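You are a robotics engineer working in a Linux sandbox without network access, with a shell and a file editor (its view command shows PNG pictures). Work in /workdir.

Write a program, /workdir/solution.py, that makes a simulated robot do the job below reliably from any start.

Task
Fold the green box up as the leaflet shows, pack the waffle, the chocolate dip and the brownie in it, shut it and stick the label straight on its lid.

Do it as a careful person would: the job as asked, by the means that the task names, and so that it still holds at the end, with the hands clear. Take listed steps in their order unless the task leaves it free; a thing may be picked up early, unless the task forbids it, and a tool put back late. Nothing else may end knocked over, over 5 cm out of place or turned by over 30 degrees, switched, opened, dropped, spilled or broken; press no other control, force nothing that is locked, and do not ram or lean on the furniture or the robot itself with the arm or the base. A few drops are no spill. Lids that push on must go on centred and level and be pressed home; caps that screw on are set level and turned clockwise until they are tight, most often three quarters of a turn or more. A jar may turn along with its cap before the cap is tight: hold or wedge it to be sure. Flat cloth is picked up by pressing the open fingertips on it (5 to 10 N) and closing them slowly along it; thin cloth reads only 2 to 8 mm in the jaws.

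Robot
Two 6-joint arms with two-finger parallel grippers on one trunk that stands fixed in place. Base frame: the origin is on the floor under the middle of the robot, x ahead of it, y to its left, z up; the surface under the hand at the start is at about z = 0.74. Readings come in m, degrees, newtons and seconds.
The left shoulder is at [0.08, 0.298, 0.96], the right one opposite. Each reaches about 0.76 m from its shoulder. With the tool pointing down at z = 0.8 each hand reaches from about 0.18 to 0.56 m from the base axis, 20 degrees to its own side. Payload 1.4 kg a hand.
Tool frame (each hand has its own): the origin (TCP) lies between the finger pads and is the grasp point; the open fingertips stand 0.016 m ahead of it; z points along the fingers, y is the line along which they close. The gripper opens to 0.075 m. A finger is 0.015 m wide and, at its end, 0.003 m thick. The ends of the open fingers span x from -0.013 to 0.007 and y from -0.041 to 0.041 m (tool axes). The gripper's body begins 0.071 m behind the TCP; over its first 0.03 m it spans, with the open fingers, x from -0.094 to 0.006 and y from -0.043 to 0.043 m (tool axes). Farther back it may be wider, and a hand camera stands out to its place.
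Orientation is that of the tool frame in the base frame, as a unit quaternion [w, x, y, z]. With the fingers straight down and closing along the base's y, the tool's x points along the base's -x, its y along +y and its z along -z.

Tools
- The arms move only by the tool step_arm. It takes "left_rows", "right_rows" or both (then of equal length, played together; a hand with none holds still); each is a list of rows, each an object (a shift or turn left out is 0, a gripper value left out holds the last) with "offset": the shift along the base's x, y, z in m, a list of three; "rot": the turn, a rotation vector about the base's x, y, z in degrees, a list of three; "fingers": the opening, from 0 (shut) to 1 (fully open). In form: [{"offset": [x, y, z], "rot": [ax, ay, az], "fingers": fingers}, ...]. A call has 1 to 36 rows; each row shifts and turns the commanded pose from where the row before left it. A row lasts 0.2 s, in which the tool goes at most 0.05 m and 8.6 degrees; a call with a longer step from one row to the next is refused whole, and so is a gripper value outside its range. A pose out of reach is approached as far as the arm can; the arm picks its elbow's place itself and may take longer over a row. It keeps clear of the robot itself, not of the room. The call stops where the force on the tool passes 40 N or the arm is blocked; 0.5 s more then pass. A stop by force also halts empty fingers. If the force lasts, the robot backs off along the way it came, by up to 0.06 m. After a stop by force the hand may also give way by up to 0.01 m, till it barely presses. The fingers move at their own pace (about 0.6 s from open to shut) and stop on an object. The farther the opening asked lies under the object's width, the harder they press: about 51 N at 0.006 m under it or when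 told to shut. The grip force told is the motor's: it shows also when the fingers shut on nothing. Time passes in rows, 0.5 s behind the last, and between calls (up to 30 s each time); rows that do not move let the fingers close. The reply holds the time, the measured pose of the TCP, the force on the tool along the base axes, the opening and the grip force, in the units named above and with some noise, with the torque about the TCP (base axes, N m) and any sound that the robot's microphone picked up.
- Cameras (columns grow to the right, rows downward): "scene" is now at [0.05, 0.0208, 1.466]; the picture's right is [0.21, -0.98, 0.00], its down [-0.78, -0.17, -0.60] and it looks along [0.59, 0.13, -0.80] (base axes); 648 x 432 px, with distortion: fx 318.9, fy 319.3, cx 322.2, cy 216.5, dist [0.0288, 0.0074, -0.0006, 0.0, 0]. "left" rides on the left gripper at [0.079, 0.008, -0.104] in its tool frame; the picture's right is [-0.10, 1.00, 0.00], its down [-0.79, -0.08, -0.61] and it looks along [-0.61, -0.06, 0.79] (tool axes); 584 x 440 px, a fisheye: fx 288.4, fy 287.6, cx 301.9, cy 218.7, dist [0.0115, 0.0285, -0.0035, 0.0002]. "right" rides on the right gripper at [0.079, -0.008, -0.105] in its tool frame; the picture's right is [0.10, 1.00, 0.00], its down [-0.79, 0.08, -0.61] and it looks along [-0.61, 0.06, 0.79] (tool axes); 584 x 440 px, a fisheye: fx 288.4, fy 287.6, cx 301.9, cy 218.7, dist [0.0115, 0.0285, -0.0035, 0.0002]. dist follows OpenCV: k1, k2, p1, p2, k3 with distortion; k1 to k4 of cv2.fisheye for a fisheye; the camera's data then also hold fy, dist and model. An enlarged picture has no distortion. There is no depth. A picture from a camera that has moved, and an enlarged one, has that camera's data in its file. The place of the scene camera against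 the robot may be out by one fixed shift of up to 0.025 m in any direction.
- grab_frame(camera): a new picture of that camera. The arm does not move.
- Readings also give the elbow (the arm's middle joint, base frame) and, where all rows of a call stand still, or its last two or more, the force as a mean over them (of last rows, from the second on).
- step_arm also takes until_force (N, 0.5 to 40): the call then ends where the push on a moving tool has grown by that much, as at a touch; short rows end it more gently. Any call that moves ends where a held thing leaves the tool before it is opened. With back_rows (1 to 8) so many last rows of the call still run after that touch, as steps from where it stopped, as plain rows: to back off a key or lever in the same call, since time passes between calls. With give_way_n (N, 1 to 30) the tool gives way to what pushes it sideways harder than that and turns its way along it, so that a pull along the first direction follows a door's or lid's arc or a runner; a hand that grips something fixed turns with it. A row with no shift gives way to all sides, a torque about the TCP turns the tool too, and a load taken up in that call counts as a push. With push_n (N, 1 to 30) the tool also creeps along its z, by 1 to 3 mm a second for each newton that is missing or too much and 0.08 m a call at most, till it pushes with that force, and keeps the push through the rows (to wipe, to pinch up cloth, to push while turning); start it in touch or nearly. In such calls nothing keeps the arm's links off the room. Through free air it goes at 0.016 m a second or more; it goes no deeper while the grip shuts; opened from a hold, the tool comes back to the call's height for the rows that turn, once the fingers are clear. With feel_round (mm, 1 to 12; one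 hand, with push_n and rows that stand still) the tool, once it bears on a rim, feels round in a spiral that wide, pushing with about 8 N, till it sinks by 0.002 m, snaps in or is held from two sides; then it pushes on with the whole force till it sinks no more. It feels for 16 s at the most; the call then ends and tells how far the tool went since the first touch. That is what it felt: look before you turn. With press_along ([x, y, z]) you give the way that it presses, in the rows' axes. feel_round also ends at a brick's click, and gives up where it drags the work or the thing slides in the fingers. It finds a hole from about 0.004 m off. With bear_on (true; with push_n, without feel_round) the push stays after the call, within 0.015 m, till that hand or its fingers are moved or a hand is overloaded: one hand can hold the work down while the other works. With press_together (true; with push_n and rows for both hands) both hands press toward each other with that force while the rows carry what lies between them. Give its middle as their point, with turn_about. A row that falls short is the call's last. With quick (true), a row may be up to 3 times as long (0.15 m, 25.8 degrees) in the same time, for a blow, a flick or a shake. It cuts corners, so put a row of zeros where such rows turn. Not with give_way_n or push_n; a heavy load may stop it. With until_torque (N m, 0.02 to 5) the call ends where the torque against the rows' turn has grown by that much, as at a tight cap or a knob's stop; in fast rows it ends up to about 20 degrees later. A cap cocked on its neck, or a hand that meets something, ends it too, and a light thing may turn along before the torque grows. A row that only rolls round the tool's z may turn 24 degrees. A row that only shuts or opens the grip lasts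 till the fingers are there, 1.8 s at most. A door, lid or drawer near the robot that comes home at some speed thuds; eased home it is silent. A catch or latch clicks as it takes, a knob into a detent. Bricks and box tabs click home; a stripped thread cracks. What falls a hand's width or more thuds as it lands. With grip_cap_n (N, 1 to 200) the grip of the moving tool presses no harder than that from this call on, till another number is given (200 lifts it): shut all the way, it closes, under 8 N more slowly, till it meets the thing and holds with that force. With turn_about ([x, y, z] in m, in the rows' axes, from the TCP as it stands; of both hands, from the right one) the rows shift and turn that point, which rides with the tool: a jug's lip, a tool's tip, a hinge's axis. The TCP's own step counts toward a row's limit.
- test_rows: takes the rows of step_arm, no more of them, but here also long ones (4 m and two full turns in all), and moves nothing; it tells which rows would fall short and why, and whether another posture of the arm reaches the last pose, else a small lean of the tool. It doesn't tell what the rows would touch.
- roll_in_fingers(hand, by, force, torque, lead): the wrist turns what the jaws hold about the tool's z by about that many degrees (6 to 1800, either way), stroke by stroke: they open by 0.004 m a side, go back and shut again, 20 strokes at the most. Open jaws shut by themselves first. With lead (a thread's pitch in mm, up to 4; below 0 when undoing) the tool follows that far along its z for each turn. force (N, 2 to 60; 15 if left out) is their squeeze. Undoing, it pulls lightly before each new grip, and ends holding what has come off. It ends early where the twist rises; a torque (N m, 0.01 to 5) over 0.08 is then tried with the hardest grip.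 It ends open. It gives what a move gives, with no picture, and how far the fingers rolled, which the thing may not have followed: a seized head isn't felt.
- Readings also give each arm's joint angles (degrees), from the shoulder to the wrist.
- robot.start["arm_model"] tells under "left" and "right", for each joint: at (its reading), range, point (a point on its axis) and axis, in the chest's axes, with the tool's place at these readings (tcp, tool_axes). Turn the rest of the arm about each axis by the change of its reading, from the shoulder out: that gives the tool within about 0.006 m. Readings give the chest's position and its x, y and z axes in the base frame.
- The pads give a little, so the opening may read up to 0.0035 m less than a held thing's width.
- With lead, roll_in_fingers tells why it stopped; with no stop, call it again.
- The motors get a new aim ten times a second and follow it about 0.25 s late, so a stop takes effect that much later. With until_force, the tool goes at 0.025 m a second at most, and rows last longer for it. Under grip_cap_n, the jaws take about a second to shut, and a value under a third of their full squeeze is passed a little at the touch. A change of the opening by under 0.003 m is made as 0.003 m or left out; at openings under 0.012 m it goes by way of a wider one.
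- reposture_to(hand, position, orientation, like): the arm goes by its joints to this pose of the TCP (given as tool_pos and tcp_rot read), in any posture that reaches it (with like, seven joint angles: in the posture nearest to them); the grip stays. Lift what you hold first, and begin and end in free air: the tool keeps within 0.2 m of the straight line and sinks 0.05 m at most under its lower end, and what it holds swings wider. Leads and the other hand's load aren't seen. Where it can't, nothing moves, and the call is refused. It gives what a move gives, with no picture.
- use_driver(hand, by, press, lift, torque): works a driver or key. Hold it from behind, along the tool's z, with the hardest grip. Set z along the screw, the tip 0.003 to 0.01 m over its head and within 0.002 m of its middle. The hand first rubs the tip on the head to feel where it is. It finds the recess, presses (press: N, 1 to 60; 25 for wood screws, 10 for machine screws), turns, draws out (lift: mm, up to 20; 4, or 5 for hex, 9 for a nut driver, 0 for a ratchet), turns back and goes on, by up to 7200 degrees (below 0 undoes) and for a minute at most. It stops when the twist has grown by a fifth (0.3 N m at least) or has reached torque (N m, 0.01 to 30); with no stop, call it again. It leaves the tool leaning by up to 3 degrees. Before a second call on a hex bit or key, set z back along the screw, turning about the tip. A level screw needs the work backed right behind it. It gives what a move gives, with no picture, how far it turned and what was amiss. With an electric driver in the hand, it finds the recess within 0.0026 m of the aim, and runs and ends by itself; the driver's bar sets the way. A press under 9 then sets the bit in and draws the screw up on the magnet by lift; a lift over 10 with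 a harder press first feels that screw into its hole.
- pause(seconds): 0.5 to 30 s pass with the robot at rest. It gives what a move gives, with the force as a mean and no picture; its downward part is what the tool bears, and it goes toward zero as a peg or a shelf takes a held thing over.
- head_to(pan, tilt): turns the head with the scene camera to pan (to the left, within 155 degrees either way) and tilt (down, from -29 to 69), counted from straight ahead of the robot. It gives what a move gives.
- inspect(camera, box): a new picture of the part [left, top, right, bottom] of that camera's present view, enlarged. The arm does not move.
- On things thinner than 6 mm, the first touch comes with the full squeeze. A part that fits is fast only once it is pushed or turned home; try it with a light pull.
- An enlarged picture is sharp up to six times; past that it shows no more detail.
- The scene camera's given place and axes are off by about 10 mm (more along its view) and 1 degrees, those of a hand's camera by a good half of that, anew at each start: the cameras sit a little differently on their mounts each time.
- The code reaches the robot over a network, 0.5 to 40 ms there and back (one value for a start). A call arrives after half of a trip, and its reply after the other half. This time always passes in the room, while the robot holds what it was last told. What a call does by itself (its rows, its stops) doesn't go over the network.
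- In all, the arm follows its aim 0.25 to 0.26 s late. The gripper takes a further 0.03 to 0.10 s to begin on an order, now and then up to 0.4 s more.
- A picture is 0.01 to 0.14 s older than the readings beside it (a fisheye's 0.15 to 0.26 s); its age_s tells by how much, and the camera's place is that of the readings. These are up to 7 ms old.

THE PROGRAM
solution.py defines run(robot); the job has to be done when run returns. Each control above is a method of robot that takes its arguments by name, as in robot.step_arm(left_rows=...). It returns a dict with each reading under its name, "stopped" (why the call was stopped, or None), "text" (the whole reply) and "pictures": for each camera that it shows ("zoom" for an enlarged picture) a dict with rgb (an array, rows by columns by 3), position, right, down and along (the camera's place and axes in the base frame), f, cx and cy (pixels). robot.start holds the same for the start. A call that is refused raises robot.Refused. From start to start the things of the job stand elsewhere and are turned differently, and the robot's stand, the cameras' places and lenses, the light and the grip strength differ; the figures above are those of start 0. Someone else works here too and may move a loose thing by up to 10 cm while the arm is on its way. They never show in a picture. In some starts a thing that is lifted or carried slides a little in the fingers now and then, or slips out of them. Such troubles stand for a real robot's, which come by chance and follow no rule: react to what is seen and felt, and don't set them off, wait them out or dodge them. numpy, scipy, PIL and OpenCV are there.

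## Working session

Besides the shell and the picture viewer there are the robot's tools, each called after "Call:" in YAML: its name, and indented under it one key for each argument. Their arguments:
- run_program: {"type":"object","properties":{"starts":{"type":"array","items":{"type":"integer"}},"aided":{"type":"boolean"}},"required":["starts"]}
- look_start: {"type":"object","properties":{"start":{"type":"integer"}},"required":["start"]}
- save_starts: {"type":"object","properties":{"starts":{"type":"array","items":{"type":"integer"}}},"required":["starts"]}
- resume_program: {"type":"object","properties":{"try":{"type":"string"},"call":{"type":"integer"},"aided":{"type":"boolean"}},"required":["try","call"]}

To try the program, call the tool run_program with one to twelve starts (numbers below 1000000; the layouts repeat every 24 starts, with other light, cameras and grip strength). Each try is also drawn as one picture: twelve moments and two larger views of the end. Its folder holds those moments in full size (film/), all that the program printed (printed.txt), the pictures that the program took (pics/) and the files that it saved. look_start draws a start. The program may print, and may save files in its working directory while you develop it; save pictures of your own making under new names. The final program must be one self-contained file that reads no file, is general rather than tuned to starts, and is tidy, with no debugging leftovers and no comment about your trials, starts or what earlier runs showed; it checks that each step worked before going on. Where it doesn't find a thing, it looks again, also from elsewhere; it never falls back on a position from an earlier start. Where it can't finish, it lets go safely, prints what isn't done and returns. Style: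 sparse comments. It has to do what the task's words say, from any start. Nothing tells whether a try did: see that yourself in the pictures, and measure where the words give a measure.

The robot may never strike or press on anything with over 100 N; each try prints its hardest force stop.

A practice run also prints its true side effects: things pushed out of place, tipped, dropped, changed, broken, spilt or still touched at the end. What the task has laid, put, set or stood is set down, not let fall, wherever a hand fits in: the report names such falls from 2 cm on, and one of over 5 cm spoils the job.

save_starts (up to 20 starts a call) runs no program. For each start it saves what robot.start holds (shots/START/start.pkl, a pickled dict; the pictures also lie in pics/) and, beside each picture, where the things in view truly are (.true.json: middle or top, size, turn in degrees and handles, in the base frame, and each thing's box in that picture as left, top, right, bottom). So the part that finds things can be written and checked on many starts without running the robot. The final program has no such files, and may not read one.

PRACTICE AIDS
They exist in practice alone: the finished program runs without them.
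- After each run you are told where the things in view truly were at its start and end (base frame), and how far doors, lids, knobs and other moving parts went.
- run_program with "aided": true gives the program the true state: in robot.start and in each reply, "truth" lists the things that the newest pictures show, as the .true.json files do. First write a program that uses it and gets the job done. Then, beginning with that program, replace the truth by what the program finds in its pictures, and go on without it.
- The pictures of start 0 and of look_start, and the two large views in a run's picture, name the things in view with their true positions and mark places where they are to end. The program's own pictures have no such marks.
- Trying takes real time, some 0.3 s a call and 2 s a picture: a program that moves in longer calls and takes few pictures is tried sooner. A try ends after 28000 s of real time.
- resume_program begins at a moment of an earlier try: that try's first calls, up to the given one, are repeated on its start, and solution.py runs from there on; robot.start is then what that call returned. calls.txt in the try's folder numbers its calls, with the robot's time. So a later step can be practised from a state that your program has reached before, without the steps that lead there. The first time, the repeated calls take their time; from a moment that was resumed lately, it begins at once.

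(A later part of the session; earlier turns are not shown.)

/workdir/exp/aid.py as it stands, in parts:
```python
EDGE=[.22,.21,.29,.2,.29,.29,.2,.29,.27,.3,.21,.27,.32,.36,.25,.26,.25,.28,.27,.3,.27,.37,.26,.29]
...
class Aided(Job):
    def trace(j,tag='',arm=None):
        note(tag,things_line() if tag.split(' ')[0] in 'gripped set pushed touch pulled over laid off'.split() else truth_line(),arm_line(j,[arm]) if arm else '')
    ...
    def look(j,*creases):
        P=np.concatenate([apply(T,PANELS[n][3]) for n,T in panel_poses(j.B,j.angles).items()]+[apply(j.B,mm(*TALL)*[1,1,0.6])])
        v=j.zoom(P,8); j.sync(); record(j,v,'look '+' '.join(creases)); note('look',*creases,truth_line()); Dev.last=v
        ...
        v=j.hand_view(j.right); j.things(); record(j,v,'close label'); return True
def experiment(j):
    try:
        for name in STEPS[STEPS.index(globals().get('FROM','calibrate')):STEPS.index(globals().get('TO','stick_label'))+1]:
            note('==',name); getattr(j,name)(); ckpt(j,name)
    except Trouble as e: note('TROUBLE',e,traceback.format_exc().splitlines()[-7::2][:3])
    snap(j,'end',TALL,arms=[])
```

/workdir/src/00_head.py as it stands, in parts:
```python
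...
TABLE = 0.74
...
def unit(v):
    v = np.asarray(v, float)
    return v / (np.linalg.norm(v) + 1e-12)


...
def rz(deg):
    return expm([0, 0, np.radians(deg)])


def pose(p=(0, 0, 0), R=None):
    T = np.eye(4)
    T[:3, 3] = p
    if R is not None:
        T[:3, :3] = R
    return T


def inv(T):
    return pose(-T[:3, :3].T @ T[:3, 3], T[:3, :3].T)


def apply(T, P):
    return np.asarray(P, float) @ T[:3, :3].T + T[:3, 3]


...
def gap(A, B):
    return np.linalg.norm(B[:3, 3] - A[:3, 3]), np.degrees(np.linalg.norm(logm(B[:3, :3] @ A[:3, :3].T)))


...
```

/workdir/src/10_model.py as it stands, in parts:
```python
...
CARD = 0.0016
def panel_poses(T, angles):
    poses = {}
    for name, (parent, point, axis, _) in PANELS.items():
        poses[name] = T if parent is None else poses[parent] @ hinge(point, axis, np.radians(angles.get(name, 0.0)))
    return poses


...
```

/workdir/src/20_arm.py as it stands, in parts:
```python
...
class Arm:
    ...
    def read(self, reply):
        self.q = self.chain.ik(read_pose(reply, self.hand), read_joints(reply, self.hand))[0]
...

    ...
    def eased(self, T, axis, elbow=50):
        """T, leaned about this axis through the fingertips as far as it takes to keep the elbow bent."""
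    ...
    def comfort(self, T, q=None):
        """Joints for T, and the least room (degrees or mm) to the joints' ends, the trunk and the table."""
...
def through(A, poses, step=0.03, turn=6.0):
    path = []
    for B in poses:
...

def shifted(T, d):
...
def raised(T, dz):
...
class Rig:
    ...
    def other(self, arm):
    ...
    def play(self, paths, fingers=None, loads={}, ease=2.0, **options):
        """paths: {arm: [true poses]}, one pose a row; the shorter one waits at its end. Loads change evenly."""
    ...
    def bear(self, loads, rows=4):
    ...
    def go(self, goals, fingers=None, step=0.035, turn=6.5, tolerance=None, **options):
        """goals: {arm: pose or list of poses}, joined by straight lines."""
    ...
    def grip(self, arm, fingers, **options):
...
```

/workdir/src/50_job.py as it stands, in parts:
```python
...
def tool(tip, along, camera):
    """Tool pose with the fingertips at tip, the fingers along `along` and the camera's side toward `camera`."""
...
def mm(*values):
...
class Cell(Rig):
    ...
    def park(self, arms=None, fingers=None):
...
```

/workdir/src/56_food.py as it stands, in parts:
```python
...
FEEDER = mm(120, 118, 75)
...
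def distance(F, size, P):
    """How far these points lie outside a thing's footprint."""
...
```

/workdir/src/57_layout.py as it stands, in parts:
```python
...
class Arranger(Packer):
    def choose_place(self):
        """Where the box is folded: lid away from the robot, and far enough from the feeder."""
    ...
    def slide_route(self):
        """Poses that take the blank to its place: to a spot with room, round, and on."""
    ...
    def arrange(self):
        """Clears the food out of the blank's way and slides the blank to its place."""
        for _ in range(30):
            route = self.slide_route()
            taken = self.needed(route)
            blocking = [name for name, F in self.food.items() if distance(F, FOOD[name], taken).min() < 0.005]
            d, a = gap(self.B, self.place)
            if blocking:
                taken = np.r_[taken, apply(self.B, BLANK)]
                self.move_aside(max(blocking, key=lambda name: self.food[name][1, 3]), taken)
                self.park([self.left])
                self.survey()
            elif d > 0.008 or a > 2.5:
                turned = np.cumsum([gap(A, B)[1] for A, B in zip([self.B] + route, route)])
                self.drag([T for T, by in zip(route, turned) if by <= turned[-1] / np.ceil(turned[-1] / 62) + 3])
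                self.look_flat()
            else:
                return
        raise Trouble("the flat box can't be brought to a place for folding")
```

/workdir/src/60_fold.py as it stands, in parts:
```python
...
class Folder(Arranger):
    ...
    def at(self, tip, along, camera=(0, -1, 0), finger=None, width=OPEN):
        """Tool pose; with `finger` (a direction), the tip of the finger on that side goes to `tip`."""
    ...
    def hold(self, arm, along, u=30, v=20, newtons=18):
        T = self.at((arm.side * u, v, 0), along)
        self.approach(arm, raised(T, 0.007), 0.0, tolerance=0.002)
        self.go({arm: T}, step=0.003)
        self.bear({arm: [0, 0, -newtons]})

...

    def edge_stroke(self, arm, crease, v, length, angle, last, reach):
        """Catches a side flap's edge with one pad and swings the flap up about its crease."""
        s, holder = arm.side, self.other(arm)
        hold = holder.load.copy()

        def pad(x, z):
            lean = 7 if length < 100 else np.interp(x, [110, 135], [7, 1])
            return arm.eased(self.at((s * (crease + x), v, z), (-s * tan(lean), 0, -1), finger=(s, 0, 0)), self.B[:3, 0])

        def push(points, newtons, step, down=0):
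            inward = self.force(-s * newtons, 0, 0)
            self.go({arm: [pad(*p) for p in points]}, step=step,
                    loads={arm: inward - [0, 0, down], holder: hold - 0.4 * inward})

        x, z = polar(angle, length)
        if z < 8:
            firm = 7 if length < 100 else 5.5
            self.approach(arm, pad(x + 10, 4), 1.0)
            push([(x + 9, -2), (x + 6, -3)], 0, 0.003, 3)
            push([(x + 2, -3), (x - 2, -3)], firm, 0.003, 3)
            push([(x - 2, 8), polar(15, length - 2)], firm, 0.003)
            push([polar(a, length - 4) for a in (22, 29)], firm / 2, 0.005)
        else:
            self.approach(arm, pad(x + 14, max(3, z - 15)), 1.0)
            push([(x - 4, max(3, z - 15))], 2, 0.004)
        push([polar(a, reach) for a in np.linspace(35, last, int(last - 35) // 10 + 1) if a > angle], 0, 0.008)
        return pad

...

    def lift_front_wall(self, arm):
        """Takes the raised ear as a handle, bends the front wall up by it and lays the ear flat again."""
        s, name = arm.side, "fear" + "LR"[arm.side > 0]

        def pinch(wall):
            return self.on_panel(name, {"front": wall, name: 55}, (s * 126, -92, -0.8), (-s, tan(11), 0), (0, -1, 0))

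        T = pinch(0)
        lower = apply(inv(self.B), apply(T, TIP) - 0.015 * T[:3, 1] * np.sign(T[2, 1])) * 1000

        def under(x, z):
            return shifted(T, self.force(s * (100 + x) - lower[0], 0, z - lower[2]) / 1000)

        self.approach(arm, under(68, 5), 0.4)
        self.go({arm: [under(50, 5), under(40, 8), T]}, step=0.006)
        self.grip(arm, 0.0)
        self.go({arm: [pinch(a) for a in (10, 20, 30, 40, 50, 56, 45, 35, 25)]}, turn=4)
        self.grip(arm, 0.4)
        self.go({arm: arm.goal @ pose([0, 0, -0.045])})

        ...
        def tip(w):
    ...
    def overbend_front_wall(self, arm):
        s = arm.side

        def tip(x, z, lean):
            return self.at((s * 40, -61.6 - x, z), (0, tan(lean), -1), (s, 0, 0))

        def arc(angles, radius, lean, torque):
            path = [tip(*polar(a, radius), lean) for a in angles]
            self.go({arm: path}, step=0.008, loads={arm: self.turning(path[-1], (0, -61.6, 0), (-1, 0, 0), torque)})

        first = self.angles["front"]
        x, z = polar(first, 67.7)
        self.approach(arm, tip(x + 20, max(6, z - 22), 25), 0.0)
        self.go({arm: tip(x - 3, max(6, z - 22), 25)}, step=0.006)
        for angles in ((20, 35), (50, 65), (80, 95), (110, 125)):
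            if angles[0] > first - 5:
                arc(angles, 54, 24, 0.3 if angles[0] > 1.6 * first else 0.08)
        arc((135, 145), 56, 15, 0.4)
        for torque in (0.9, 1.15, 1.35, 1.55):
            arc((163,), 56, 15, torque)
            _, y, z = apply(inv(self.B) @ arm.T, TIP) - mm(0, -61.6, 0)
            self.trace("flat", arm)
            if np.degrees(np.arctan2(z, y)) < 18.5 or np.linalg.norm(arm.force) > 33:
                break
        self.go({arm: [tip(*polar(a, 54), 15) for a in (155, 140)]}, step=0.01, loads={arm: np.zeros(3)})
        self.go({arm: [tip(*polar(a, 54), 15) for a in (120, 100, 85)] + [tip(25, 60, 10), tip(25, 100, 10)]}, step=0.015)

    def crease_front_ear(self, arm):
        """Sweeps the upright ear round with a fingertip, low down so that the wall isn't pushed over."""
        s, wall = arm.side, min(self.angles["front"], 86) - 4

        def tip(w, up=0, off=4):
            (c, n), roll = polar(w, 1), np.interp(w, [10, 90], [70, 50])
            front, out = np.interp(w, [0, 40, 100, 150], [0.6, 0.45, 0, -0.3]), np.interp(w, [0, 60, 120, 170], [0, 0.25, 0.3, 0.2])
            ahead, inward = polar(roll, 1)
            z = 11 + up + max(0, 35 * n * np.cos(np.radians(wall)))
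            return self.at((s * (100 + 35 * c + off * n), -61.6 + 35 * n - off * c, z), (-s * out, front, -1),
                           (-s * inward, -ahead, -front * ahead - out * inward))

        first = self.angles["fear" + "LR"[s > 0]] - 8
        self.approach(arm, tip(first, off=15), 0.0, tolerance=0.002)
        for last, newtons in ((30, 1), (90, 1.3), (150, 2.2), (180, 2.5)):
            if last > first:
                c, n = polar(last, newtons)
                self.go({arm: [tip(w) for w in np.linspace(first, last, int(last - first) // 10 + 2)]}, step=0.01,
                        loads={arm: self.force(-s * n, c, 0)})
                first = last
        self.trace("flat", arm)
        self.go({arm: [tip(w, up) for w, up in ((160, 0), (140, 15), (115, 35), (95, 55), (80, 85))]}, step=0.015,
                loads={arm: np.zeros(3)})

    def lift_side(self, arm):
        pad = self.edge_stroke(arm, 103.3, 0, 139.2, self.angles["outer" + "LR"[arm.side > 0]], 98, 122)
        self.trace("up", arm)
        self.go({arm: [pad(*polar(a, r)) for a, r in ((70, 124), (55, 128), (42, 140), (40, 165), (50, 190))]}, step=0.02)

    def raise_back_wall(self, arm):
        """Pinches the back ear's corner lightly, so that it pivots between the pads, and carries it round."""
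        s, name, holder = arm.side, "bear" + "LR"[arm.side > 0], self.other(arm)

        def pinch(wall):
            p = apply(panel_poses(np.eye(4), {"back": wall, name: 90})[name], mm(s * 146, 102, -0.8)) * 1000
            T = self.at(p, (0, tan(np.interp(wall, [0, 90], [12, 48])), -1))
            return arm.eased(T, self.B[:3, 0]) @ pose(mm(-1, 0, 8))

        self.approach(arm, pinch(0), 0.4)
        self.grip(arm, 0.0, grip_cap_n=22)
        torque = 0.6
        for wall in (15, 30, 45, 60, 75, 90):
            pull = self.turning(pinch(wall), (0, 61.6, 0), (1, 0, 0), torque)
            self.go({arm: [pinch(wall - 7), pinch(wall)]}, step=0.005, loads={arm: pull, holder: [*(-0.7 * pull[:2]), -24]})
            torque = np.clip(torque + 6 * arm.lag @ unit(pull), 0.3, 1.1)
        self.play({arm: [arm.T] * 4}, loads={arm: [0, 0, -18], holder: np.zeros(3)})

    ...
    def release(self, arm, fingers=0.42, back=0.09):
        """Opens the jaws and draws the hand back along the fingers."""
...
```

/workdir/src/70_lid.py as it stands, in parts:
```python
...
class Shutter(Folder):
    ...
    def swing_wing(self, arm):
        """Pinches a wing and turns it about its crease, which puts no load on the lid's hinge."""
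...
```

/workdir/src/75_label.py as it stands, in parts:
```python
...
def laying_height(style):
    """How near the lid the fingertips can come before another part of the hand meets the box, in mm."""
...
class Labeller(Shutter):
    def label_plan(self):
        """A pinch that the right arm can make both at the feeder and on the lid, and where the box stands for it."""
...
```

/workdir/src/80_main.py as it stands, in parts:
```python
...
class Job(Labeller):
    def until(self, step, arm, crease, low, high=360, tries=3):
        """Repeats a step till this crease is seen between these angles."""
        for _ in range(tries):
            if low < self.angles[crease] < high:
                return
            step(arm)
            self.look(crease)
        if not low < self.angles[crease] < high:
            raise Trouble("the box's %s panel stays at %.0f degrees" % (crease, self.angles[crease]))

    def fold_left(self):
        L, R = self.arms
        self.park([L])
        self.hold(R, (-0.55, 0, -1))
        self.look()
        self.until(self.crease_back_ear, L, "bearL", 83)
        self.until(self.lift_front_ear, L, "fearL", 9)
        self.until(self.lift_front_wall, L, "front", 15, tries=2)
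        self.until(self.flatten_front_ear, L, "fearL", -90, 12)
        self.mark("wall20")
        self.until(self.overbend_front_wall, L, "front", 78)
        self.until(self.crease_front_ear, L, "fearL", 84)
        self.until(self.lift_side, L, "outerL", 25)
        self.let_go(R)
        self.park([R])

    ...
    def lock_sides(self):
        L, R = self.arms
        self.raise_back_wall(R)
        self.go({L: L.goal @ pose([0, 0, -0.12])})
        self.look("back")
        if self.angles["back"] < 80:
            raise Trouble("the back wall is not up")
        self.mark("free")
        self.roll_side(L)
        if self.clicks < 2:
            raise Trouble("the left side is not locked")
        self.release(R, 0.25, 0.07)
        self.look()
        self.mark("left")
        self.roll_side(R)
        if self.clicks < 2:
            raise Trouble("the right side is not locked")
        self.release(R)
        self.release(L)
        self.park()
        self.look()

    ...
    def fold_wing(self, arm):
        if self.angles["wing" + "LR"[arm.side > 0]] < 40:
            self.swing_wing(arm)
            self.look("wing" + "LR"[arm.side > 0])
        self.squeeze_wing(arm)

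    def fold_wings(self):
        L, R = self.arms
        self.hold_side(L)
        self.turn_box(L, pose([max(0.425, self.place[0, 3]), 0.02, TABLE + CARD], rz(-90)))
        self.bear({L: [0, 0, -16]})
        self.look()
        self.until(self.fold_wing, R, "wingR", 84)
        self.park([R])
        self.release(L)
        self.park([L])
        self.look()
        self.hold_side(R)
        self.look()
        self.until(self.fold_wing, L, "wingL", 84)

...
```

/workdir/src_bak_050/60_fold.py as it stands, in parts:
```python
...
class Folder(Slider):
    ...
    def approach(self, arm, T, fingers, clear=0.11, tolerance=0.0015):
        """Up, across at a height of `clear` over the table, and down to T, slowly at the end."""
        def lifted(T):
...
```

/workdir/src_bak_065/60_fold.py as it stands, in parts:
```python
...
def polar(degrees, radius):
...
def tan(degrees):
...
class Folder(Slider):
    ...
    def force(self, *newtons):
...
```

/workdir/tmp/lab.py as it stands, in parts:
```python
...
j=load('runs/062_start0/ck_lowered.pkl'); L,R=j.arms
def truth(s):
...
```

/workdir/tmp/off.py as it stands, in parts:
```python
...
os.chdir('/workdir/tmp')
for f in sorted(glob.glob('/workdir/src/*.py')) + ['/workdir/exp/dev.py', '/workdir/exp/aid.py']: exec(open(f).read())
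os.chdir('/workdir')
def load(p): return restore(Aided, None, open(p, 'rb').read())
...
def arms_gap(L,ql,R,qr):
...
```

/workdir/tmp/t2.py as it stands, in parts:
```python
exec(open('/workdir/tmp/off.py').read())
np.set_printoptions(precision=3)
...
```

```bash
cd /workdir && cat > tmp/show.py <<'E'
import sys,glob,pickle,cv2,numpy as np
# show.py out cols RUN:call ...
ims=[]
for a in sys.argv[3:]:
    r,c=a.split(':')
    for f in sorted(glob.glob('/workdir/runs/%s*/v%03d_*.pkl'%(r,int(c))))[:1]:
        d=pickle.load(open(f,'rb')); im=cv2.imdecode(d['rgb'],1)[:,:,::-1]; im=(255*(im/255.)**0.75).astype(np.uint8)
        s=min(760/im.shape[1],560/im.shape[0]); im=cv2.resize(im,None,fx=s,fy=s,interpolation=cv2.INTER_AREA); c_=np.zeros((560,760,3),np.uint8); c_[:im.shape[0],:im.shape[1]]=im[:560,:760]
        cv2.putText(c_,a+' '+d['tag'],(5,20),0,0.6,(0,255,255),2); ims.append(c_)
n=int(sys.argv[2]); ims+=[ims[0]*0]*(-len(ims)%n)
cv2.imwrite('/workdir/tmp/'+sys.argv[1],np.vstack([np.hstack(ims[i:i+n]) for i in range(0,len(ims),n)]))
E
python3 tmp/show.py a.jpg 2 069_start13:455 069_start13:466; grep -n "B=" runs/050_start0/log.txt | head -8 | cut -c1-220
```

```text
9:[214] free box [0.424, 0.067, 0.741] -91 tilt 0 | F=85 B=88 lid=-2 feL=92 feR=92 beR=89 oR=34 tR=16 iR=1 wR=1 r tip [99.7  9.  40.4] err [ 2.4 -1.2 -0.7] F [ 4. -3. 23.] w2
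```

View /workdir/tmp/a.jpg

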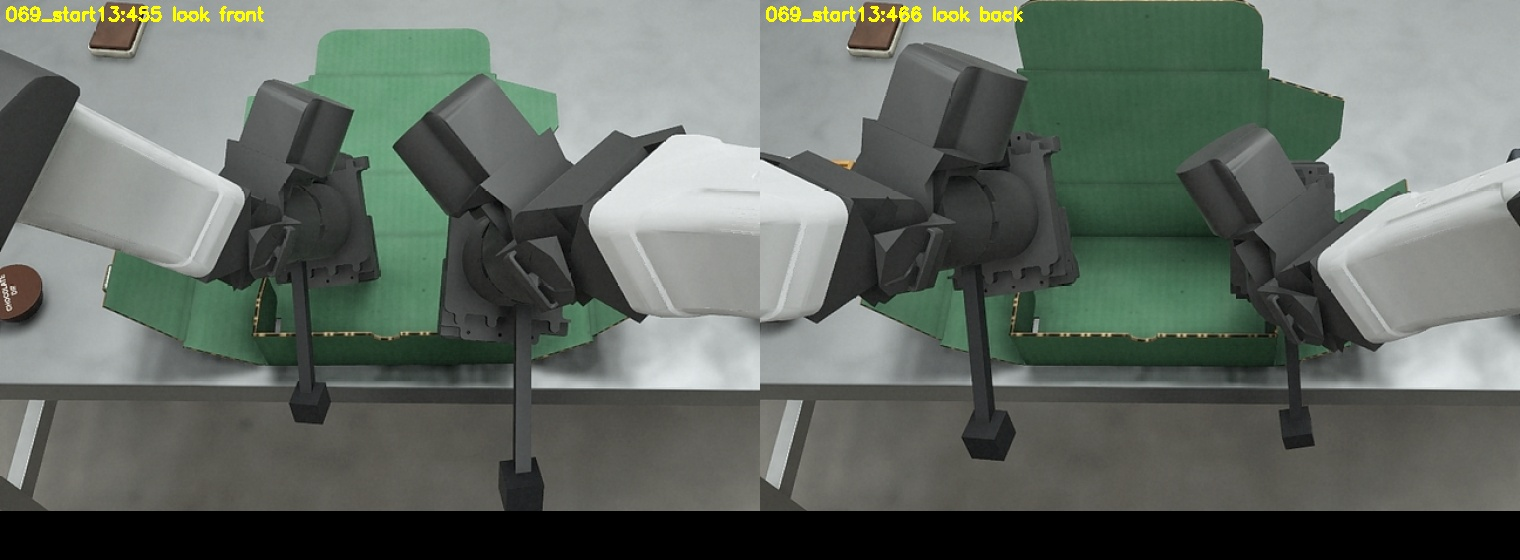

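```bash
cd /workdir && python3 tmp/mv.py 069_start13 305 338 | grep " l " | cut -c1-150; python3 tmp/mv.py 069_start0 263 284 | grep " l " | cut -c1-150
```

```text
305 l tips [-92.   85.   14.2] [-166.4   85.4    5. ] lag [ 0.1 -1.2 -1. ] F [ 1. -0.  2.] q [ 9 63 56 58 81 12] 
306 l tips [-92.7  83.4  11.4] [-167.1   84.2    2.4] lag [0.8 0.2 1.7] F [0. 3. 1.] q [ 9 63 56 58 81 11] 
307 l tips [-93.5  81.5   8.8] [-167.9   82.1   -0.1] lag [1.6 2.2 4.2] F [ 1.  4. -1.] q [ 9 63 57 57 81 12] 
308 l tips [-91.8  87.7  11.9] [-166.2   87.5    2.9] lag [-0.1 -3.6  1.2] F [-0. -0. -1.] q [ 9 63 57 57 81 13] 
309 l tips [-91.4  86.   11.6] [-165.8   85.7    2.3] lag [-0.5 -1.8  1.6] F [ 2.  5. -2.] q [ 9 63 56 58 81 12] 
310 l tips [-92.2  85.7   2.4] [-166.7   85.3   -6. ] lag [ 4.4 -1.5  3.4] F [-0. -3.  4.] q [ 9 64 57 57 82 13] 
311 l tips [-82.7  86.3   3.8] [-157.1   86.    -5.6] lag [ 2.9 -2.1  2.5] F [-8. -5.  2.] q [10 65 56 57 81 13] 
312 l tips [-79.9  87.2  21.6] [-154.3   86.6   12.1] lag [ 1.9 -2.9  1.8] F [-7.  1. -2.] q [10 63 54 60 80 14] beL=18
313 l tips [-73.7  87.5  34.4] [-148.1   87.2   24.9] lag [ 2.4 -3.3  0.3] F [-1.  1. -1.] q [11 63 52 62 81 14] beL=13
314 l tips [13.5 86.8 12.8] [-61.   87.5   4. ] lag [ 2.8 -3.1 -0.2] F [ 0. -2.  0.] q [21 64 54 53 84 24] beL=9
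315 l tips [ 9.6 81.6  3.6] [-64.9  82.1  -3.9] lag [6.7 2.1 8.4] F [-0. -0.  6.] q [21 64 55 52 85 24] 
316 l tips [-41.3  84.9  91.2] [-115.7   86.    82.2] lag [ 0.1 -1.4  6.5] F [ 1.  0. -2.] q [15 56 51 66 82 17] 
318 l tips [-98.   85.   13.9] [-172.4   84.6    4.8] lag [ 3.  -1.  -1.8] F [ 0. -1.  1.] q [ 8 63 57 58 81 11] 
319 l tips [-98.4  85.4  12.4] [-172.9   85.1    3.3] lag [ 3.5 -1.5 -0.3] F [ 1. -0.  2.] q [ 8 63 57 57 81 11] 
320 l tips [-94.5  82.4  10.4] [-168.9   83.     1.2] lag [-0.5  1.   1.8] F [ 1.  4. -0.] q [ 9 63 58 57 81 11] 
321 l tips [-95.1  82.6  11. ] [-169.5   82.9    1.5] lag [0.2 1.  1.3] F [ 0.  0. -2.] q [ 9 63 58 57 80 12] 
322 l tips [-94.3  85.2  13.8] [-168.7   85.1    4.3] lag [-0.6 -1.5 -1.5] F [-1. -3. -1.] q [ 9 63 57 58 81 12] 
323 l tips [-66.3  83.2  15.7] [-140.4   83.4    4.1] lag [-10.8   0.5  -2.4] F [-1. -7.  1.] q [12 64 56 58 79 14] beL=8
324 l tips [14.  86.7 15.1] [-60.4  87.3   6.1] lag [ 2.5 -3.  -2.4] F [-0.  0.  1.] q [21 64 54 53 84 25] 
325 l tips [11.2 82.9  3.8] [-63.3  83.1  -4. ] lag [5.4 1.  8.3] F [-0.  0.  6.] q [21 65 55 52 85 25] 
326 l tips [-41.1  87.3  94.9] [-115.5   88.    85.4] lag [ 0.1 -3.9  3.1] F [ 1.  1. -0.] q [15 56 51 66 82 18] 
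328 l tips [-95.   85.2  14.5] [-169.4   84.8    5.5] lag [ 3.8 -1.2 -1.4] F [1. 0. 1.] q [ 9 63 56 58 81 12] 
329 l tips [-94.7  83.6  11.7] [-169.2   83.4    2.4] lag [3.6 0.2 1.5] F [-1.  2.  0.] q [ 9 63 57 58 81 12] 
330 l tips [-89.7  81.9  11.8] [-164.1   82.5    2.4] lag [-1.5  1.6  1.5] F [-1.  0.  0.] q [10 63 57 58 81 12] 
331 l tips [-90.3  83.2  11.7] [-164.7   83.2    2.3] lag [-0.9  0.5  1.6] F [ 1.  4. -1.] q [ 9 63 57 57 81 12] 
332 l tips [-90.7  83.8  11.5] [-165.2   83.7    2.5] lag [-0.4 -0.   1.5] F [ 1.  4. -1.] q [ 9 63 57 58 81 12] 
333 l tips [-91.3  82.8   1.8] [-165.9   82.3   -6.2] lag [4.2 1.2 3.8] F [-1. -6.  4.] q [10 64 57 56 82 13] 
334 l tips [-81.6  82.8   3.2] [-156.    82.2   -5.9] lag [2.4 1.3 2.9] F [-9. -8.  3.] q [10 65 56 57 81 14] 
335 l tips [-75.8  84.2  22.9] [-150.2   83.5   13.5] lag [-2.  -0.1  0.4] F [-6.  0. -1.] q [11 63 54 60 80 14] beL=28
336 l tips [-70.   84.6  33. ] [-144.3   84.1   23.4] lag [-1.1 -0.6  1.7] F [-3.  1. -2.] q [12 63 53 62 81 15] beL=40
337 l tips [13.5 86.1 16.8] [-61.   86.7   8.1] lag [ 3.1 -2.5 -4.2] F [-1. -3.  2.] q [21 63 54 53 84 25] beL=163
338 l tips [12.3 84.3  9. ] [-62.2  84.9   1.1] lag [ 4.3 -0.6  3.2] F [-2. -4.  7.] q [22 64 55 52 85 24] beL=172
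263 l tips [-175.2   -1.1    4. ] [-250.1   -1.2    2.7] lag [-2.4  1.2  1.3] F [1. 0. 0.] q [ 0 43 98 38 87  2] 
264 l tips [-175.9   -0.9    2.8] [-250.8   -0.9    1.5] lag [-1.7  0.9  2.5] F [ 0.  3. -1.] q [ 0 43 99 37 87  1] 
265 l tips [-177.4   -1.6    1.7] [-252.3   -1.6    0.5] lag [-0.2  1.6  3.6] F [-0.  4. -2.] q [ 0 43 99 37 87  1] 
266 l tips [-177.5    1.2    4.1] [-252.4    1.2    2.9] lag [-0.1 -1.2  1.2] F [ 1.  0. -2.] q [ 0 43 99 37 87  1] 
267 l tips [-177.3    2.     6.2] [-252.2    2.     5. ] lag [-0.2 -2.  -1. ] F [ 2.  3. -2.] q [ 0 42 99 37 87  1] 
268 l tips [-177.     1.8    0.9] [-251.8    2.    -0.2] lag [ 3.4 -1.9 -2.7] F [-2.  0.  6.] q [ 0 43 99 36 88  2] tL=0
269 l tips [-169.     2.4    1.2] [-243.9    2.1   -0.4] lag [ 3.4 -2.2 -2.8] F [-8. -4.  4.] q [ 1 43 99 36 87  3] 
270 l tips [-162.5    2.9   36.7] [-237.5    2.2   34.9] lag [ 1.7 -2.6  0.8] F [-5. -0. -1.] q [ 2 38 97 43 87  4] iL=9 tL=10 oL=5
271 l tips [-135.     1.    71.8] [-209.3    0.6   62.2] lag [-12.1  -0.8   1.9] F [-0.  1. -2.] q [ 3 35 95 48 81  5] tL=-1 oL=1 iL=-1
272 l tips [-12.4   2.4 130.2] [-86.7   2.6 120.8] lag [ 0.5 -2.5 -0.1] F [-1. -4. -1.] q [19 36 78 61 82 21] 
273 l tips [-149.4    2.8  147.8] [-224.1    3.   142.5] lag [-1.3 -2.9  3.1] F [ 0. -0. -2.] q [ 2 30 84 64 84  3] 
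275 l tips [-176.2   -1.1    3.9] [-251.1   -1.7    2.4] lag [-1.4  0.8  1.5] F [-1.  1.  1.] q [ 0 43 99 38 87  2] 
276 l tips [-175.9   -2.7    2.3] [-250.8   -3.     0.6] lag [-1.7  2.2  3.2] F [-0.  2. -1.] q [ 0 43 99 37 87  1] 
277 l tips [-176.9    2.2    4.2] [-251.7    2.2    3. ] lag [-0.7 -2.9  1. ] F [-0.  0. -2.] q [ 0 42 99 37 87  1] 
278 l tips [-178.1    0.7    4.5] [-253.     0.7    3.3] lag [ 0.5 -1.4  0.8] F [ 0.  4. -2.] q [ 0 42 99 37 87  1] 
279 l tips [-178.1   -3.3    5.1] [-253.    -3.4    4. ] lag [0.6 2.7 0.1] F [ 1.  4. -2.] q [ -1  42 100  37  87   1] 
280 l tips [-177.7   -1.2    1. ] [-252.5   -1.1   -0.2] lag [ 4.1  0.5 -2.8] F [-2. -1.  7.] q [  0  43 100  36  87   2] iL=0 tL=-0 oL=-0
281 l tips [-169.    -0.9    1.1] [-243.9   -1.4   -0.6] lag [ 3.4  0.5 -2.6] F [-7. -4.  4.] q [  1  43 100  36  87   3] 
282 l tips [-162.9   -0.4   36.8] [-237.8   -1.2   34.9] lag [2.  0.2 0.7] F [-5.  0. -0.] q [ 2 38 98 43 87  4] iL=9 tL=9 oL=6
283 l tips [-151.2   -0.    68.9] [-226.    -1.1   63.4] lag [ 4.4 -0.   2.7] F [-2.  0. -1.] q [ 2 35 95 48 84  4] iL=12 tL=12 oL=16
284 l tips [-17.1  -0.1 131.1] [-91.5  -0.5 123. ] lag [ 5.1  0.  -1.7] F [-2. -4. -0.] q [19 36 79 61 83 22] tL=41 oL=69
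```

```bash
cd /workdir && grep -h "look box" runs/069_start4/log.txt runs/069_start15/log.txt | grep -v "F=" | cut -c1-60; python3 tmp/mv.py 069_start13 64 85 | cut -c1-150
```

```text
[95] look box [0.424, 0.02, 0.741] -76 tilt 0 | 
[107] look box [0.416, 0.042, 0.741] -85 tilt 0 | 
[116] look box [0.416, 0.048, 0.741] -87 tilt 0 | 
[124] look box [0.415, 0.053, 0.741] -90 tilt 0 | 
[131] look box [0.415, 0.053, 0.741] -90 tilt 0 | 
[78] look box [0.43, 0.034, 0.742] -98 tilt 0 | 
[87] look box [0.424, 0.043, 0.742] -94 tilt 0 | 
[96] look box [0.422, 0.046, 0.742] -94 tilt 0 | 
[105] look box [0.422, 0.048, 0.742] -93 tilt 0 | 
[114] look box [0.426, 0.047, 0.742] -91 tilt 0 | 
[121] look box [0.426, 0.046, 0.741] -91 tilt 0 | 
64 l tips [ 47.2 124.1  21.1] lag [ 1.1 -4.2  3.5] F [-0.  0.  1.] q [15 48 83 38 73 18] 
64 r tips [-53.6 -26.2  20.9] lag [ 4.8 -3.7  4.7] F [1. 0. 1.] q [24 65 52 44 80 24] 
65 l tips [ 48.1 121.8   0.1] lag [ 1.5 -1.7 -0.1] F [-1. -0.  2.] q [15 51 84 35 73 18] 
65 r tips [-49.9 -29.6   1.7] lag [ 0.4 -0.5 -1.7] F [-1. -0.  2.] q [23 67 53 40 80 24] 
66 l tips [ 49.1 123.2  -3.1] lag [ 0.4 -3.   3.1] F [-2.  1.  9.] q [15 51 84 34 73 18] 
66 r tips [-48.6 -30.7   1.3] lag [-0.9  0.5 -1.3] F [-3.  4. 10.] q [23 67 53 40 81 24] 
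67 l tips [ 57.  123.6  -2.9] lag [ 8.  -7.5  2.9] F [-6.  4.  9.] q [13 53 80 38 73 16] 
67 r tips [-58.1 -16.8   2.4] lag [-13.5  15.6  -2.4] F [-1. -1.  9.] q [23 67 53 43 78 25] 
68 l tips [ 65.7 121.5  -3.8] lag [  9.4 -14.2   3.8] F [-5.  6.  9.] q [12 56 76 42 72 15] 
68 r tips [-82.8  16.2   1.3] lag [-5.6 15.9 -1.3] F [ 3. -7.  8.] q [25 59 68 39 78 27] 
69 l tips [ 72.2 110.4  -3.8] lag [  7.5 -17.2   3.8] F [-2.  9.  9.] q [12 59 70 45 72 15] 
69 r tips [-94.2  55.6   0.1] lag [-4.  10.5 -0.1] F [ 3. -5.  8.] q [28 53 80 33 79 30] 
70 l tips [ 71.7 108.1  -4. ] lag [  8.6 -20.    4. ] F [-2.  9.  9.] q [12 60 67 47 72 16] 
70 r tips [-94.2  58.3  -0.1] lag [-4.7 12.7  0.1] F [ 3. -4.  7.] q [28 53 81 32 79 30] 
71 l tips [97.2 60.6 -1.9] lag [-16.9  27.4   1.9] F [-0.  2.  0.] q [12 60 66 36 75 16] 
71 r tips [-98.3  75.7   1.2] lag [-0.6 -4.6 -1.2] F [ 0. -4. 11.] q [29 53 81 34 76 31] 
72 l tips [98.4 58.3 -2.8] lag [-18.   29.7   2.8] F [ 3. -5.  8.] q [12 60 66 36 75 16] 
72 r tips [-101.    81.2    0.8] lag [  2.1 -10.1  -0.8] F [ 1. -3. 10.] q [29 53 81 35 76 31] 
73 l tips [79.7 82.8 -2.9] lag [0.7 5.3 2.9] F [ 3. -5.  7.] q [12 60 67 43 72 16] 
73 r tips [-102.6   81.     0.9] lag [ 3.7 -9.9 -0.9] F [-1.  0.  8.] q [29 53 81 35 76 31] 
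74 l tips [81.  76.5 58.8] lag [-1.4  6.3 -1.8] F [ 0. -1.  0.] q [12 55 62 51 72 16] 
74 r tips [-94.7  74.8  65.4] lag [-7.9  6.2 -4.6] F [ 1. -0.  0.] q [28 47 77 44 76 31] 
76 l tips [ 37.8 134.7  23.3] lag [ 0.6 -3.   1.4] F [ 1. -0.  2.] q [16 45 88 36 73 19] 
76 r tips [-73.1  -7.   22.1] lag [ 5.6 -5.1  2.3] F [-0.  0.  1.] q [23 65 52 50 78 24] 
77 l tips [ 39.  134.3  -0.6] lag [ 0.6 -2.3  0.6] F [-0.  0.  1.] q [15 48 89 32 73 19] 
77 r tips [-69.1 -10.2   0.9] lag [ 1.4 -2.4 -0.9] F [-1.  1.  2.] q [23 67 53 46 78 24] 
78 l tips [ 40.7 133.9  -2.8] lag [-1.2 -1.9  2.8] F [-0. -1.  9.] q [15 49 90 31 74 19] 
78 r tips [-68.7 -11.1   1.1] lag [ 0.9 -1.4 -1.1] F [ 1.  1. 11.] q [23 67 53 46 78 24] 
79 l tips [ 47.9 129.8  -2.8] lag [ 10.6 -12.7   2.8] F [-5.  6.  9.] q [14 53 82 38 73 17] 
79 r tips [-76.  -3.   1.] lag [-8.5 10.7 -1. ] F [ 6. -6.  8.] q [23 64 59 43 77 25] 
80 l tips [ 59.9 117.5  -3.8] lag [ 12.  -19.5   3.8] F [-4.  7.  8.] q [13 57 73 44 72 16] 
80 r tips [-90.7  18.1   0.9] lag [-5.  14.1 -0.9] F [ 3. -6.  6.] q [24 58 70 38 77 27] 
81 l tips [ 68.8 100.9  -4.1] lag [  9.1 -20.3   4.1] F [-3.  9.  9.] q [13 62 64 49 72 16] 
81 r tips [-96.8  36.5   1. ] lag [-3.3 17.2 -1. ] F [ 4. -6.  7.] q [26 54 78 34 79 28] 
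82 l tips [98.5 55.6 -1.2] lag [-20.6  25.    1.2] F [-1.  3.  0.] q [12 62 62 38 76 16] 
82 r tips [-99.8  57.3   1.3] lag [-0.3 -3.6 -1.3] F [ 2. -5. 10.] q [27 55 78 36 76 29] 
83 l tips [102.2  49.9  -2.9] lag [-24.2  30.7   2.9] F [ 4. -4.  9.] q [12 62 63 37 76 16] 
83 r tips [-103.    68.2    0.7] lag [  3.  -14.5  -0.7] F [ 1. -4. 12.] q [27 55 78 38 75 29] 
84 l tips [75.  79.3 -3.4] lag [2.9 1.4 3.4] F [ 7. -4. 13.] q [13 62 64 45 71 17] 
84 r tips [-106.7   67.7    0.5] lag [  6.6 -14.   -0.5] F [-1.  0.  8.] q [27 55 78 39 75 28] 
85 l tips [75.5 72.7 61.1] lag [-0.5  6.6 -4.5] F [ 0. -0. -1.] q [12 56 58 54 71 17] 
85 r tips [-101.1   63.1   64.8] lag [-5.6  4.6 -4.3] F [ 0.  1. -2.] q [27 48 74 47 75 29] 
```

```bash
cd /workdir
cat > src/55_slide.py <<'E'
# ---------------------------------------------------------------- sliding the blank

HUB = mm(0, 45, 0)
# Near the panels' corners the table holds the blank least against a fingertip that presses on it.
SPOTS = mm(*[(s * u, v, 0) for s in (-1, 1) for u, v in (
    (88, -117), (90, -61), (90, 61), (82, 130), (76, 249), (175, 46), (175, -46), (128, 92), (128, -92), (120, 195))])


def yaw_of(T):
    return np.degrees(np.arctan2(T[1, 0], T[0, 0]))


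class Slider(Cell):
    def pressing(self, arm, point):
        return arm.eased(tool(point, (0.1, 0.3 * arm.side, -1), (-1, 0, 0)), np.array([0, -1.0, 0]))

    def drag_tracks(self, poses):
        """Two spots of the blank, well apart, that the left and the right hand can follow through these poses."""
        tracks = np.array([apply(B, SPOTS) for B in poses])
        costs = []
        for arm in self.arms:
            reach = np.linalg.norm(tracks[..., :2] - arm.chain.points[0, :2], axis=-1)
            costs.append((np.maximum(reach - 0.43, 0) + 5 * np.maximum(max(0.31, self.table_front + 0.025) - tracks[..., 0], 0)
                          + 5 * np.maximum(0.1 - distance(self.feeder, FEEDER, tracks), 0)).max(0))
        apart = tracks[:, :, None] - tracks[:, None]
        cost = (costs[0][:, None] + costs[1] + 3 * np.maximum(0.15 - apart[..., 1].min(0), 0)
                - 0.3 * np.minimum(np.linalg.norm(apart[0], axis=-1), 0.3))
        return {arm: tracks[:, k] for arm, k in zip(self.arms, np.unravel_index(cost.argmin(), cost.shape))}

    def drag(self, route):
        """Presses two fingertips on the blank and takes it through these poses."""
        tracks = self.drag_tracks([self.B] + through(self.B, route, 0.01, 3))
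        paths = {arm: [self.pressing(arm, point) for point in track] for arm, track in tracks.items()}
        first = {arm: path[0] for arm, path in paths.items()}
        self.play({arm: arm.route([lifted(arm.goal, 0.1), raised(T, 0.1), raised(T, 0.025)]) for arm, T in first.items()},
                  0.0, grip_cap_n=200)
        self.go(first, step=0.006)
        down = np.array([0, 0, -8.0])
        self.bear({arm: down for arm in self.arms}, 3)
        start = {arm: -arm.lag * [1, 1, 0] for arm in self.arms}
        lead = dict(start)
        count = len(paths[self.left])
        for k in [*range(1, count, 6), *[count - 1] * 3]:
            self.play({arm: [shifted(T, lead[arm]) for T in path[k:k + 6]] + [shifted(path[k:k + 6][-1], lead[arm])] for arm, path in paths.items()},
                      loads={arm: down + 2 * unit(track[k] - track[k - 1]) for arm, track in tracks.items()})
            late = {arm: (arm.lag - lead[arm] + start[arm]) * [1, 1, 0] for arm in self.arms}
            self.trace("dragged %s" % np.round([1000 * np.linalg.norm(v) for v in late.values()]))
            lead = {arm: np.clip(lead[arm] + 0.8 * late[arm], -0.03, 0.03) for arm in self.arms}
            if k + 6 >= count and max(np.linalg.norm(v) for v in late.values()) < 0.003:
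                break
        self.play({arm: [arm.T] * 3 + [raised(arm.T, dz) for dz in (0.01, 0.03)] for arm in self.arms},
                  loads={arm: np.zeros(3) for arm in self.arms})
        self.park()
E
python3 - <<'E'
p='src/60_fold.py'; s=open(p).read()
s=s.replace("self.approach(arm, raised(T, 0.007), 0.0, tolerance=0.002)","self.approach(arm, raised(T, 0.007), 0.0, tolerance=None)")
old=s[s.index("    def edge_stroke"):s.index("    def lift_front_wall")]
new='''    def edge_stroke(self, arm, crease, v, length, angle, last, reach, firm):
        """Catches a side flap's edge with one pad and swings the flap up about its crease.

        Up to the angle `firm` only friction lifts the edge, so the pad keeps pressing inward."""
        s, holder = arm.side, self.other(arm)
        hold = holder.load.copy()
        harder = min(self.attempt, 2)

        def pad(x, z):
            lean = 7 if length < 100 else np.interp(x, [110, 135], [7, 1])
            return arm.eased(self.at((s * (crease + x), v, z), (-s * tan(lean), 0, -1), finger=(s, 0, 0)), self.B[:3, 0])

        def push(points, newtons, step, down=0):
            inward = self.force(-s * newtons, 0, 0)
            self.go({arm: [pad(*p) for p in points]}, step=step,
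                    loads={arm: inward - [0, 0, down], holder: hold - 0.45 * inward})

        x, z = polar(angle, length)
        if z < 16:
            newtons, z = 7 + harder, max(0, z - 8)
            self.approach(arm, pad(x + 10, 5), 1.0, tolerance=0.005)
            push([(x + 9, -2), (x + 6, -3)], 0, 0.003, 3.5 + 0.7 * harder)
            push([(x + 2, -3), (x - 2, -3)], newtons, 0.003, 3.5 + 0.7 * harder)
            push([(x - 2, 7 + z), polar(15, length - 2)], newtons, 0.003)
            push([polar(a, length - 4) for a in np.linspace(20, firm, 3)], newtons * (0.85 if last > 60 else 0.4), 0.005)
        else:
            self.approach(arm, pad(x + 14, max(3, z - 18)), 1.0, tolerance=0.005)
            push([(x - 4, max(3, z - 18))], 3, 0.004)
        ahead = [a for a in np.linspace(firm + 6, last, int(last - firm) // 10 + 1) if a > angle]
        push([polar(a, reach) for a in ahead[:2]], 0, 0.006)
        push([polar(a, reach) for a in ahead[1:]], 0, 0.008)
        return pad

    def crease_back_ear(self, arm):
        name = "bear" + "LR"[arm.side > 0]
        pad = self.edge_stroke(arm, 100, 84, 56.3, self.angles[name], 175, 42, 36)
        self.bear({arm: [0, 0, -6]})
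        self.trace("flat", arm)
        self.go({arm: [pad(*polar(a, r)) for a, r in ((160, 44), (130, 46), (100, 50), (80, 60), (80, 90))]},
                step=0.015, loads={arm: np.zeros(3)})

    def lift_front_ear(self, arm):
        pad = self.edge_stroke(arm, 100, -90, 56.3, self.angles["fear" + "LR"[arm.side > 0]], 47, 45, 28)
        self.go({arm: [pad(62, 25), pad(66, 60)]}, step=0.012)

'''
s=s.replace(old,new)
s=s.replace('self.angles["outer" + "LR"[arm.side > 0]], 98, 122)','self.angles["outer" + "LR"[arm.side > 0]], 98, 122, 29)')
old=s[s.index("        def pinch(wall):\n            p = apply(panel_poses(np.eye(4), {\"back\""):s.index("        self.approach(arm, pinch(0), 0.4)")]
new='''        def pinch(wall):
            """The ear is turned in a little on the way, so that the fingers pass the front ear."""
            square, turned = (panel_poses(self.B, {"back": wall, name: w})[name] for w in (90, np.interp(wall, [30, 70], [90, 105])))
            T = tool(apply(square, mm(s * 145, 102, -0.8)), self.force(0, tan(np.interp(wall, [0, 90], [12, 46])), -1), self.force(0, -1, 0))
            return turned @ inv(square) @ arm.eased(T, self.B[:3, 0]) @ pose(mm(-1, 0, 8))

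'''
s=s.replace(old,new)
s=s.replace("self.approach(arm, pinch(0), 0.4)\n        self.grip(arm, 0.0, grip_cap_n=22)","self.approach(arm, pinch(0), 0.4, tolerance=0.002)\n        self.grip(arm, 0.0, grip_cap_n=24)")
s=s.replace("self.approach(arm, under(68, 5), 0.4)","self.approach(arm, under(68, 5), 0.4, tolerance=0.003)")
s=s.replace("self.approach(arm, tip(x + 20, max(6, z - 22), 25), 0.0)","self.approach(arm, tip(x + 20, max(6, z - 22), 25), 0.0, tolerance=0.004)")
s=s.replace("self.approach(arm, tip(first, off=15), 0.0, tolerance=0.002)","self.approach(arm, tip(first, off=15), 0.0, tolerance=0.004)")
open(p,'w').write(s)

p='src/80_main.py'; s=open(p).read()
s=s.replace('''        for _ in range(tries):
            if low < self.angles[crease] < high:
                return
            step(arm)
''','''        for self.attempt in range(tries):
            if low < self.angles[crease] < high:
                return
            step(arm)
            self.park([arm])
''').replace("high=360, tries=3","high=360, tries=4")
s=s.replace("        self.park([L])\n        self.hold(R,","        self.hold(R,")
s=s.replace('''        self.go({L: L.goal @ pose([0, 0, -0.12])})
''','''        self.go({L: L.goal @ pose([0, 0, -0.12])})
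        self.park([L])
''')
s=s.replace('''        self.release(R, 0.25, 0.07)
''','''        self.release(R, 0.25, 0.07)
        self.park([R])
''')
s=s.replace('''            self.swing_wing(arm)
''','''            self.swing_wing(arm)
            self.park([arm])
''')
s=s.replace('''        self.until(self.fold_wing, R, "wingR", 84)
        self.park([R])
''','''        self.until(self.fold_wing, R, "wingR", 84)
''')
open(p,'w').write(s)
p='src/57_layout.py'; s=open(p).read()
s=s.replace("elif d > 0.008 or a > 2.5:","elif d > 0.009 or a > 3:")
open(p,'w').write(s)
p='exp/aid.py'; s=open(p).read()
s=s.replace("def experiment(j):\n","def experiment(j):\n    j.attempt=0\n")
open(p,'w').write(s)
E
cat > tmp/t3.py <<'E'
exec(open('/workdir/tmp/plan.py').read().split("for s in (map")[0])
for s in range(24):
    t=truth(s); P=lambda k,z=TABLE: pose([*t[k]['centre'][:2],z],rz(t[k]['yaw']))
    j.B=P('green box',TABLE+CARD); j.feeder=P('label')@pose(mm(0,38,0)); j.table_front=EDGE[s]; j.table_left=0.58; j.choose_place(); o='%d'%s
    for it in range(6):
        d,a=gap(j.B,j.place)
        if d<0.009 and a<3: break
        route=j.slide_route(); turned = np.cumsum([gap(A, B)[1] for A, B in zip([j.B] + route, route)])
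        part=[T for T, by in zip(route, turned) if by <= turned[-1] / np.ceil(turned[-1] / 62) + 3]
        tr=j.drag_tracks([j.B]+through(j.B,part,0.01,3)); c=[[a.comfort(j.pressing(a,p)) for p in tr[a][::3]] for a in j.arms]
        o+=' | %s %s c%.0f,%.0f gap%.0f'%(*[np.round(apply(inv(j.B),tr[a][0])[:2]*1000).astype(int) for a in j.arms],*[min(x[1] for x in cc) for cc in c],min(arms_gap(j.left,a[0],j.right,b[0]) for a,b in zip(*c)))
        j.B=part[-1]
    print(o)
E
python3 tmp/t3.py
```

```text
0 | [-175   46] [175 -46] c50,41 gap277
1 | [-128  -92] [128  92] c21,29 gap229
2 | [-175   46] [175 -46] c54,29 gap277
3 | [-175   46] [175  46] c23,40 gap264
4 | [-175   46] [128 -92] c42,31 gap246
5 | [-175   46] [175 -46] c54,39 gap277
6 | [ 90 -61] [ 76 249] c19,30 gap224 | [-90 -61] [175  46] c28,31 gap200
7 | [-175   46] [175 -46] c48,38 gap279
8 | [-175  -46] [175 -46] c31,21 gap263
9 | [-175   46] [175 -46] c52,29 gap277
10 | [ -88 -117] [175  46] c17,30 gap222
11 | [-175   46] [128 -92] c44,31 gap246
12 | [-175  -46] [175  46] c32,42 gap275
13 | [ 76 249] [-90  61] c32,48 gap164 | [-82 130] [  88 -117] c37,25 gap208 | [-90  61] [175 -46] c47,24 gap198
14 | [-76 249] [-90 -61] c20,39 gap223 | [-175   46] [  88 -117] c24,38 gap222 | [-175   46] [128 -92] c34,30 gap246
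15 | [-128  -92] [175 -46] c23,24 gap219
16 | [ -88 -117] [175  46] c15,34 gap223
17 | [ -88 -117] [175 -46] c17,25 gap184
18 | [-175  -46] [175  46] c32,33 gap276
19 | [-128  -92] [175 -46] c21,21 gap219
20 | [-175   46] [175 -46] c54,33 gap279/workdir/tmp/t3.py:9: RuntimeWarning: invalid value encountered in scalar divide
  part=[T for T, by in zip(route, turned) if by <= turned[-1] / np.ceil(turned[-1] / 62) + 3]
Traceback (most recent call last):
  File "/workdir/tmp/t3.py", line 12, in <module>
    j.B=part[-1]
        ~~~~^^^^
IndexError: list index out of range
```

```bash
cd /workdir && sed -i 's|turned\[-1\] / np.ceil(turned\[-1\] / 62) + 3|turned[-1] / (turned[-1] // 62 + 1) + 3|' src/57_layout.py tmp/t3.py && python3 tmp/t3.py | tail -3; cat > tmp/t4.py <<'E'
exec(open('/workdir/tmp/plan.py').read().split("for s in (map")[0])
for s in range(24):
    t=truth(s); P=lambda k,z=TABLE: pose([*t[k]['centre'][:2],z],rz(t[k]['yaw']))
    j.B=pose([max(.425,EDGE[s]+.07),.02,TABLE+CARD],rz(-90)); j.label=P('label',0.815)
    try: st,B=j.label_plan(); print(s,np.round(j.label[:2,3],2).tolist(),round(yaw_of(j.label)),st,round(laying_height(st)),np.round(B[:2,3],2).tolist(),round(yaw_of(B)))
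    except Trouble as e: print(s,e)
E
python3 tmp/t4.py
```

```text
21 | [-175  -46] [175 -46] c37,39 gap263
22 | [ -88 -117] [175  46] c18,23 gap222
23 | [128 -92] [-82 130] c23,31 gap219 | [ 90 -61] [ 82 130] c22,43 gap102 | [-128  -92] [175  46] c20,31 gap247
0 [0.4, -0.28] -84 (50, 45, 1) 20 [0.42, 0.02] -90
1 [0.47, -0.3] -122 (35, -30, -1) 20 [0.42, 0.02] -90
2 [0.39, -0.42] -121 (35, -30, -1) 20 [0.42, 0.02] -90
3 [0.32, -0.38] -101 (50, -45, -1) 25 [0.44, 0.02] -70
4 [0.49, -0.46] -99 (35, -30, -1) 20 [0.42, 0.02] -90
5 [0.52, -0.25] -119 (35, -30, -1) 20 [0.42, 0.02] -90
6 the label is out of reach
7 [0.54, -0.22] -90 (35, -30, -1) 20 [0.42, 0.02] -90
8 [0.36, -0.46] -65 (35, 15, 1) 20 [0.45, 0.02] -90
9 [0.55, -0.44] -97 (35, -30, -1) 20 [0.42, 0.02] -90
10 [0.29, -0.34] -125 (35, -30, -1) 20 [0.42, 0.02] -90
11 [0.44, -0.42] -57 (35, 15, 1) 20 [0.45, 0.02] -90
12 [0.6, -0.38] -108 (35, -30, -1) 20 [0.42, 0.02] -90
13 [0.44, -0.3] -92 (35, -30, -1) 20 [0.43, 0.02] -90
14 [0.41, -0.37] -90 (50, 45, 1) 20 [0.42, 0.02] -90
15 [0.39, -0.4] -96 (50, 45, 1) 20 [0.42, 0.02] -90
16 [0.31, -0.26] -103 (50, -45, -1) 25 [0.44, 0.02] -70
17 [0.48, -0.41] -121 (35, -30, -1) 20 [0.42, 0.02] -90
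18 [0.48, -0.35] -115 (35, -30, -1) 20 [0.42, 0.02] -90
19 [0.52, -0.45] -98 (35, -30, -1) 20 [0.42, 0.02] -90
20 [0.42, -0.36] -114 (35, -30, -1) 20 [0.42, 0.02] -90
21 [0.63, -0.37] -75 (35, -30, -1) 20 [0.44, 0.02] -90
22 [0.34, -0.36] -90 (50, 45, 1) 20 [0.42, 0.02] -90
23 [0.38, -0.31] -74 (50, 45, 1) 20 [0.42, 0.02] -90
```

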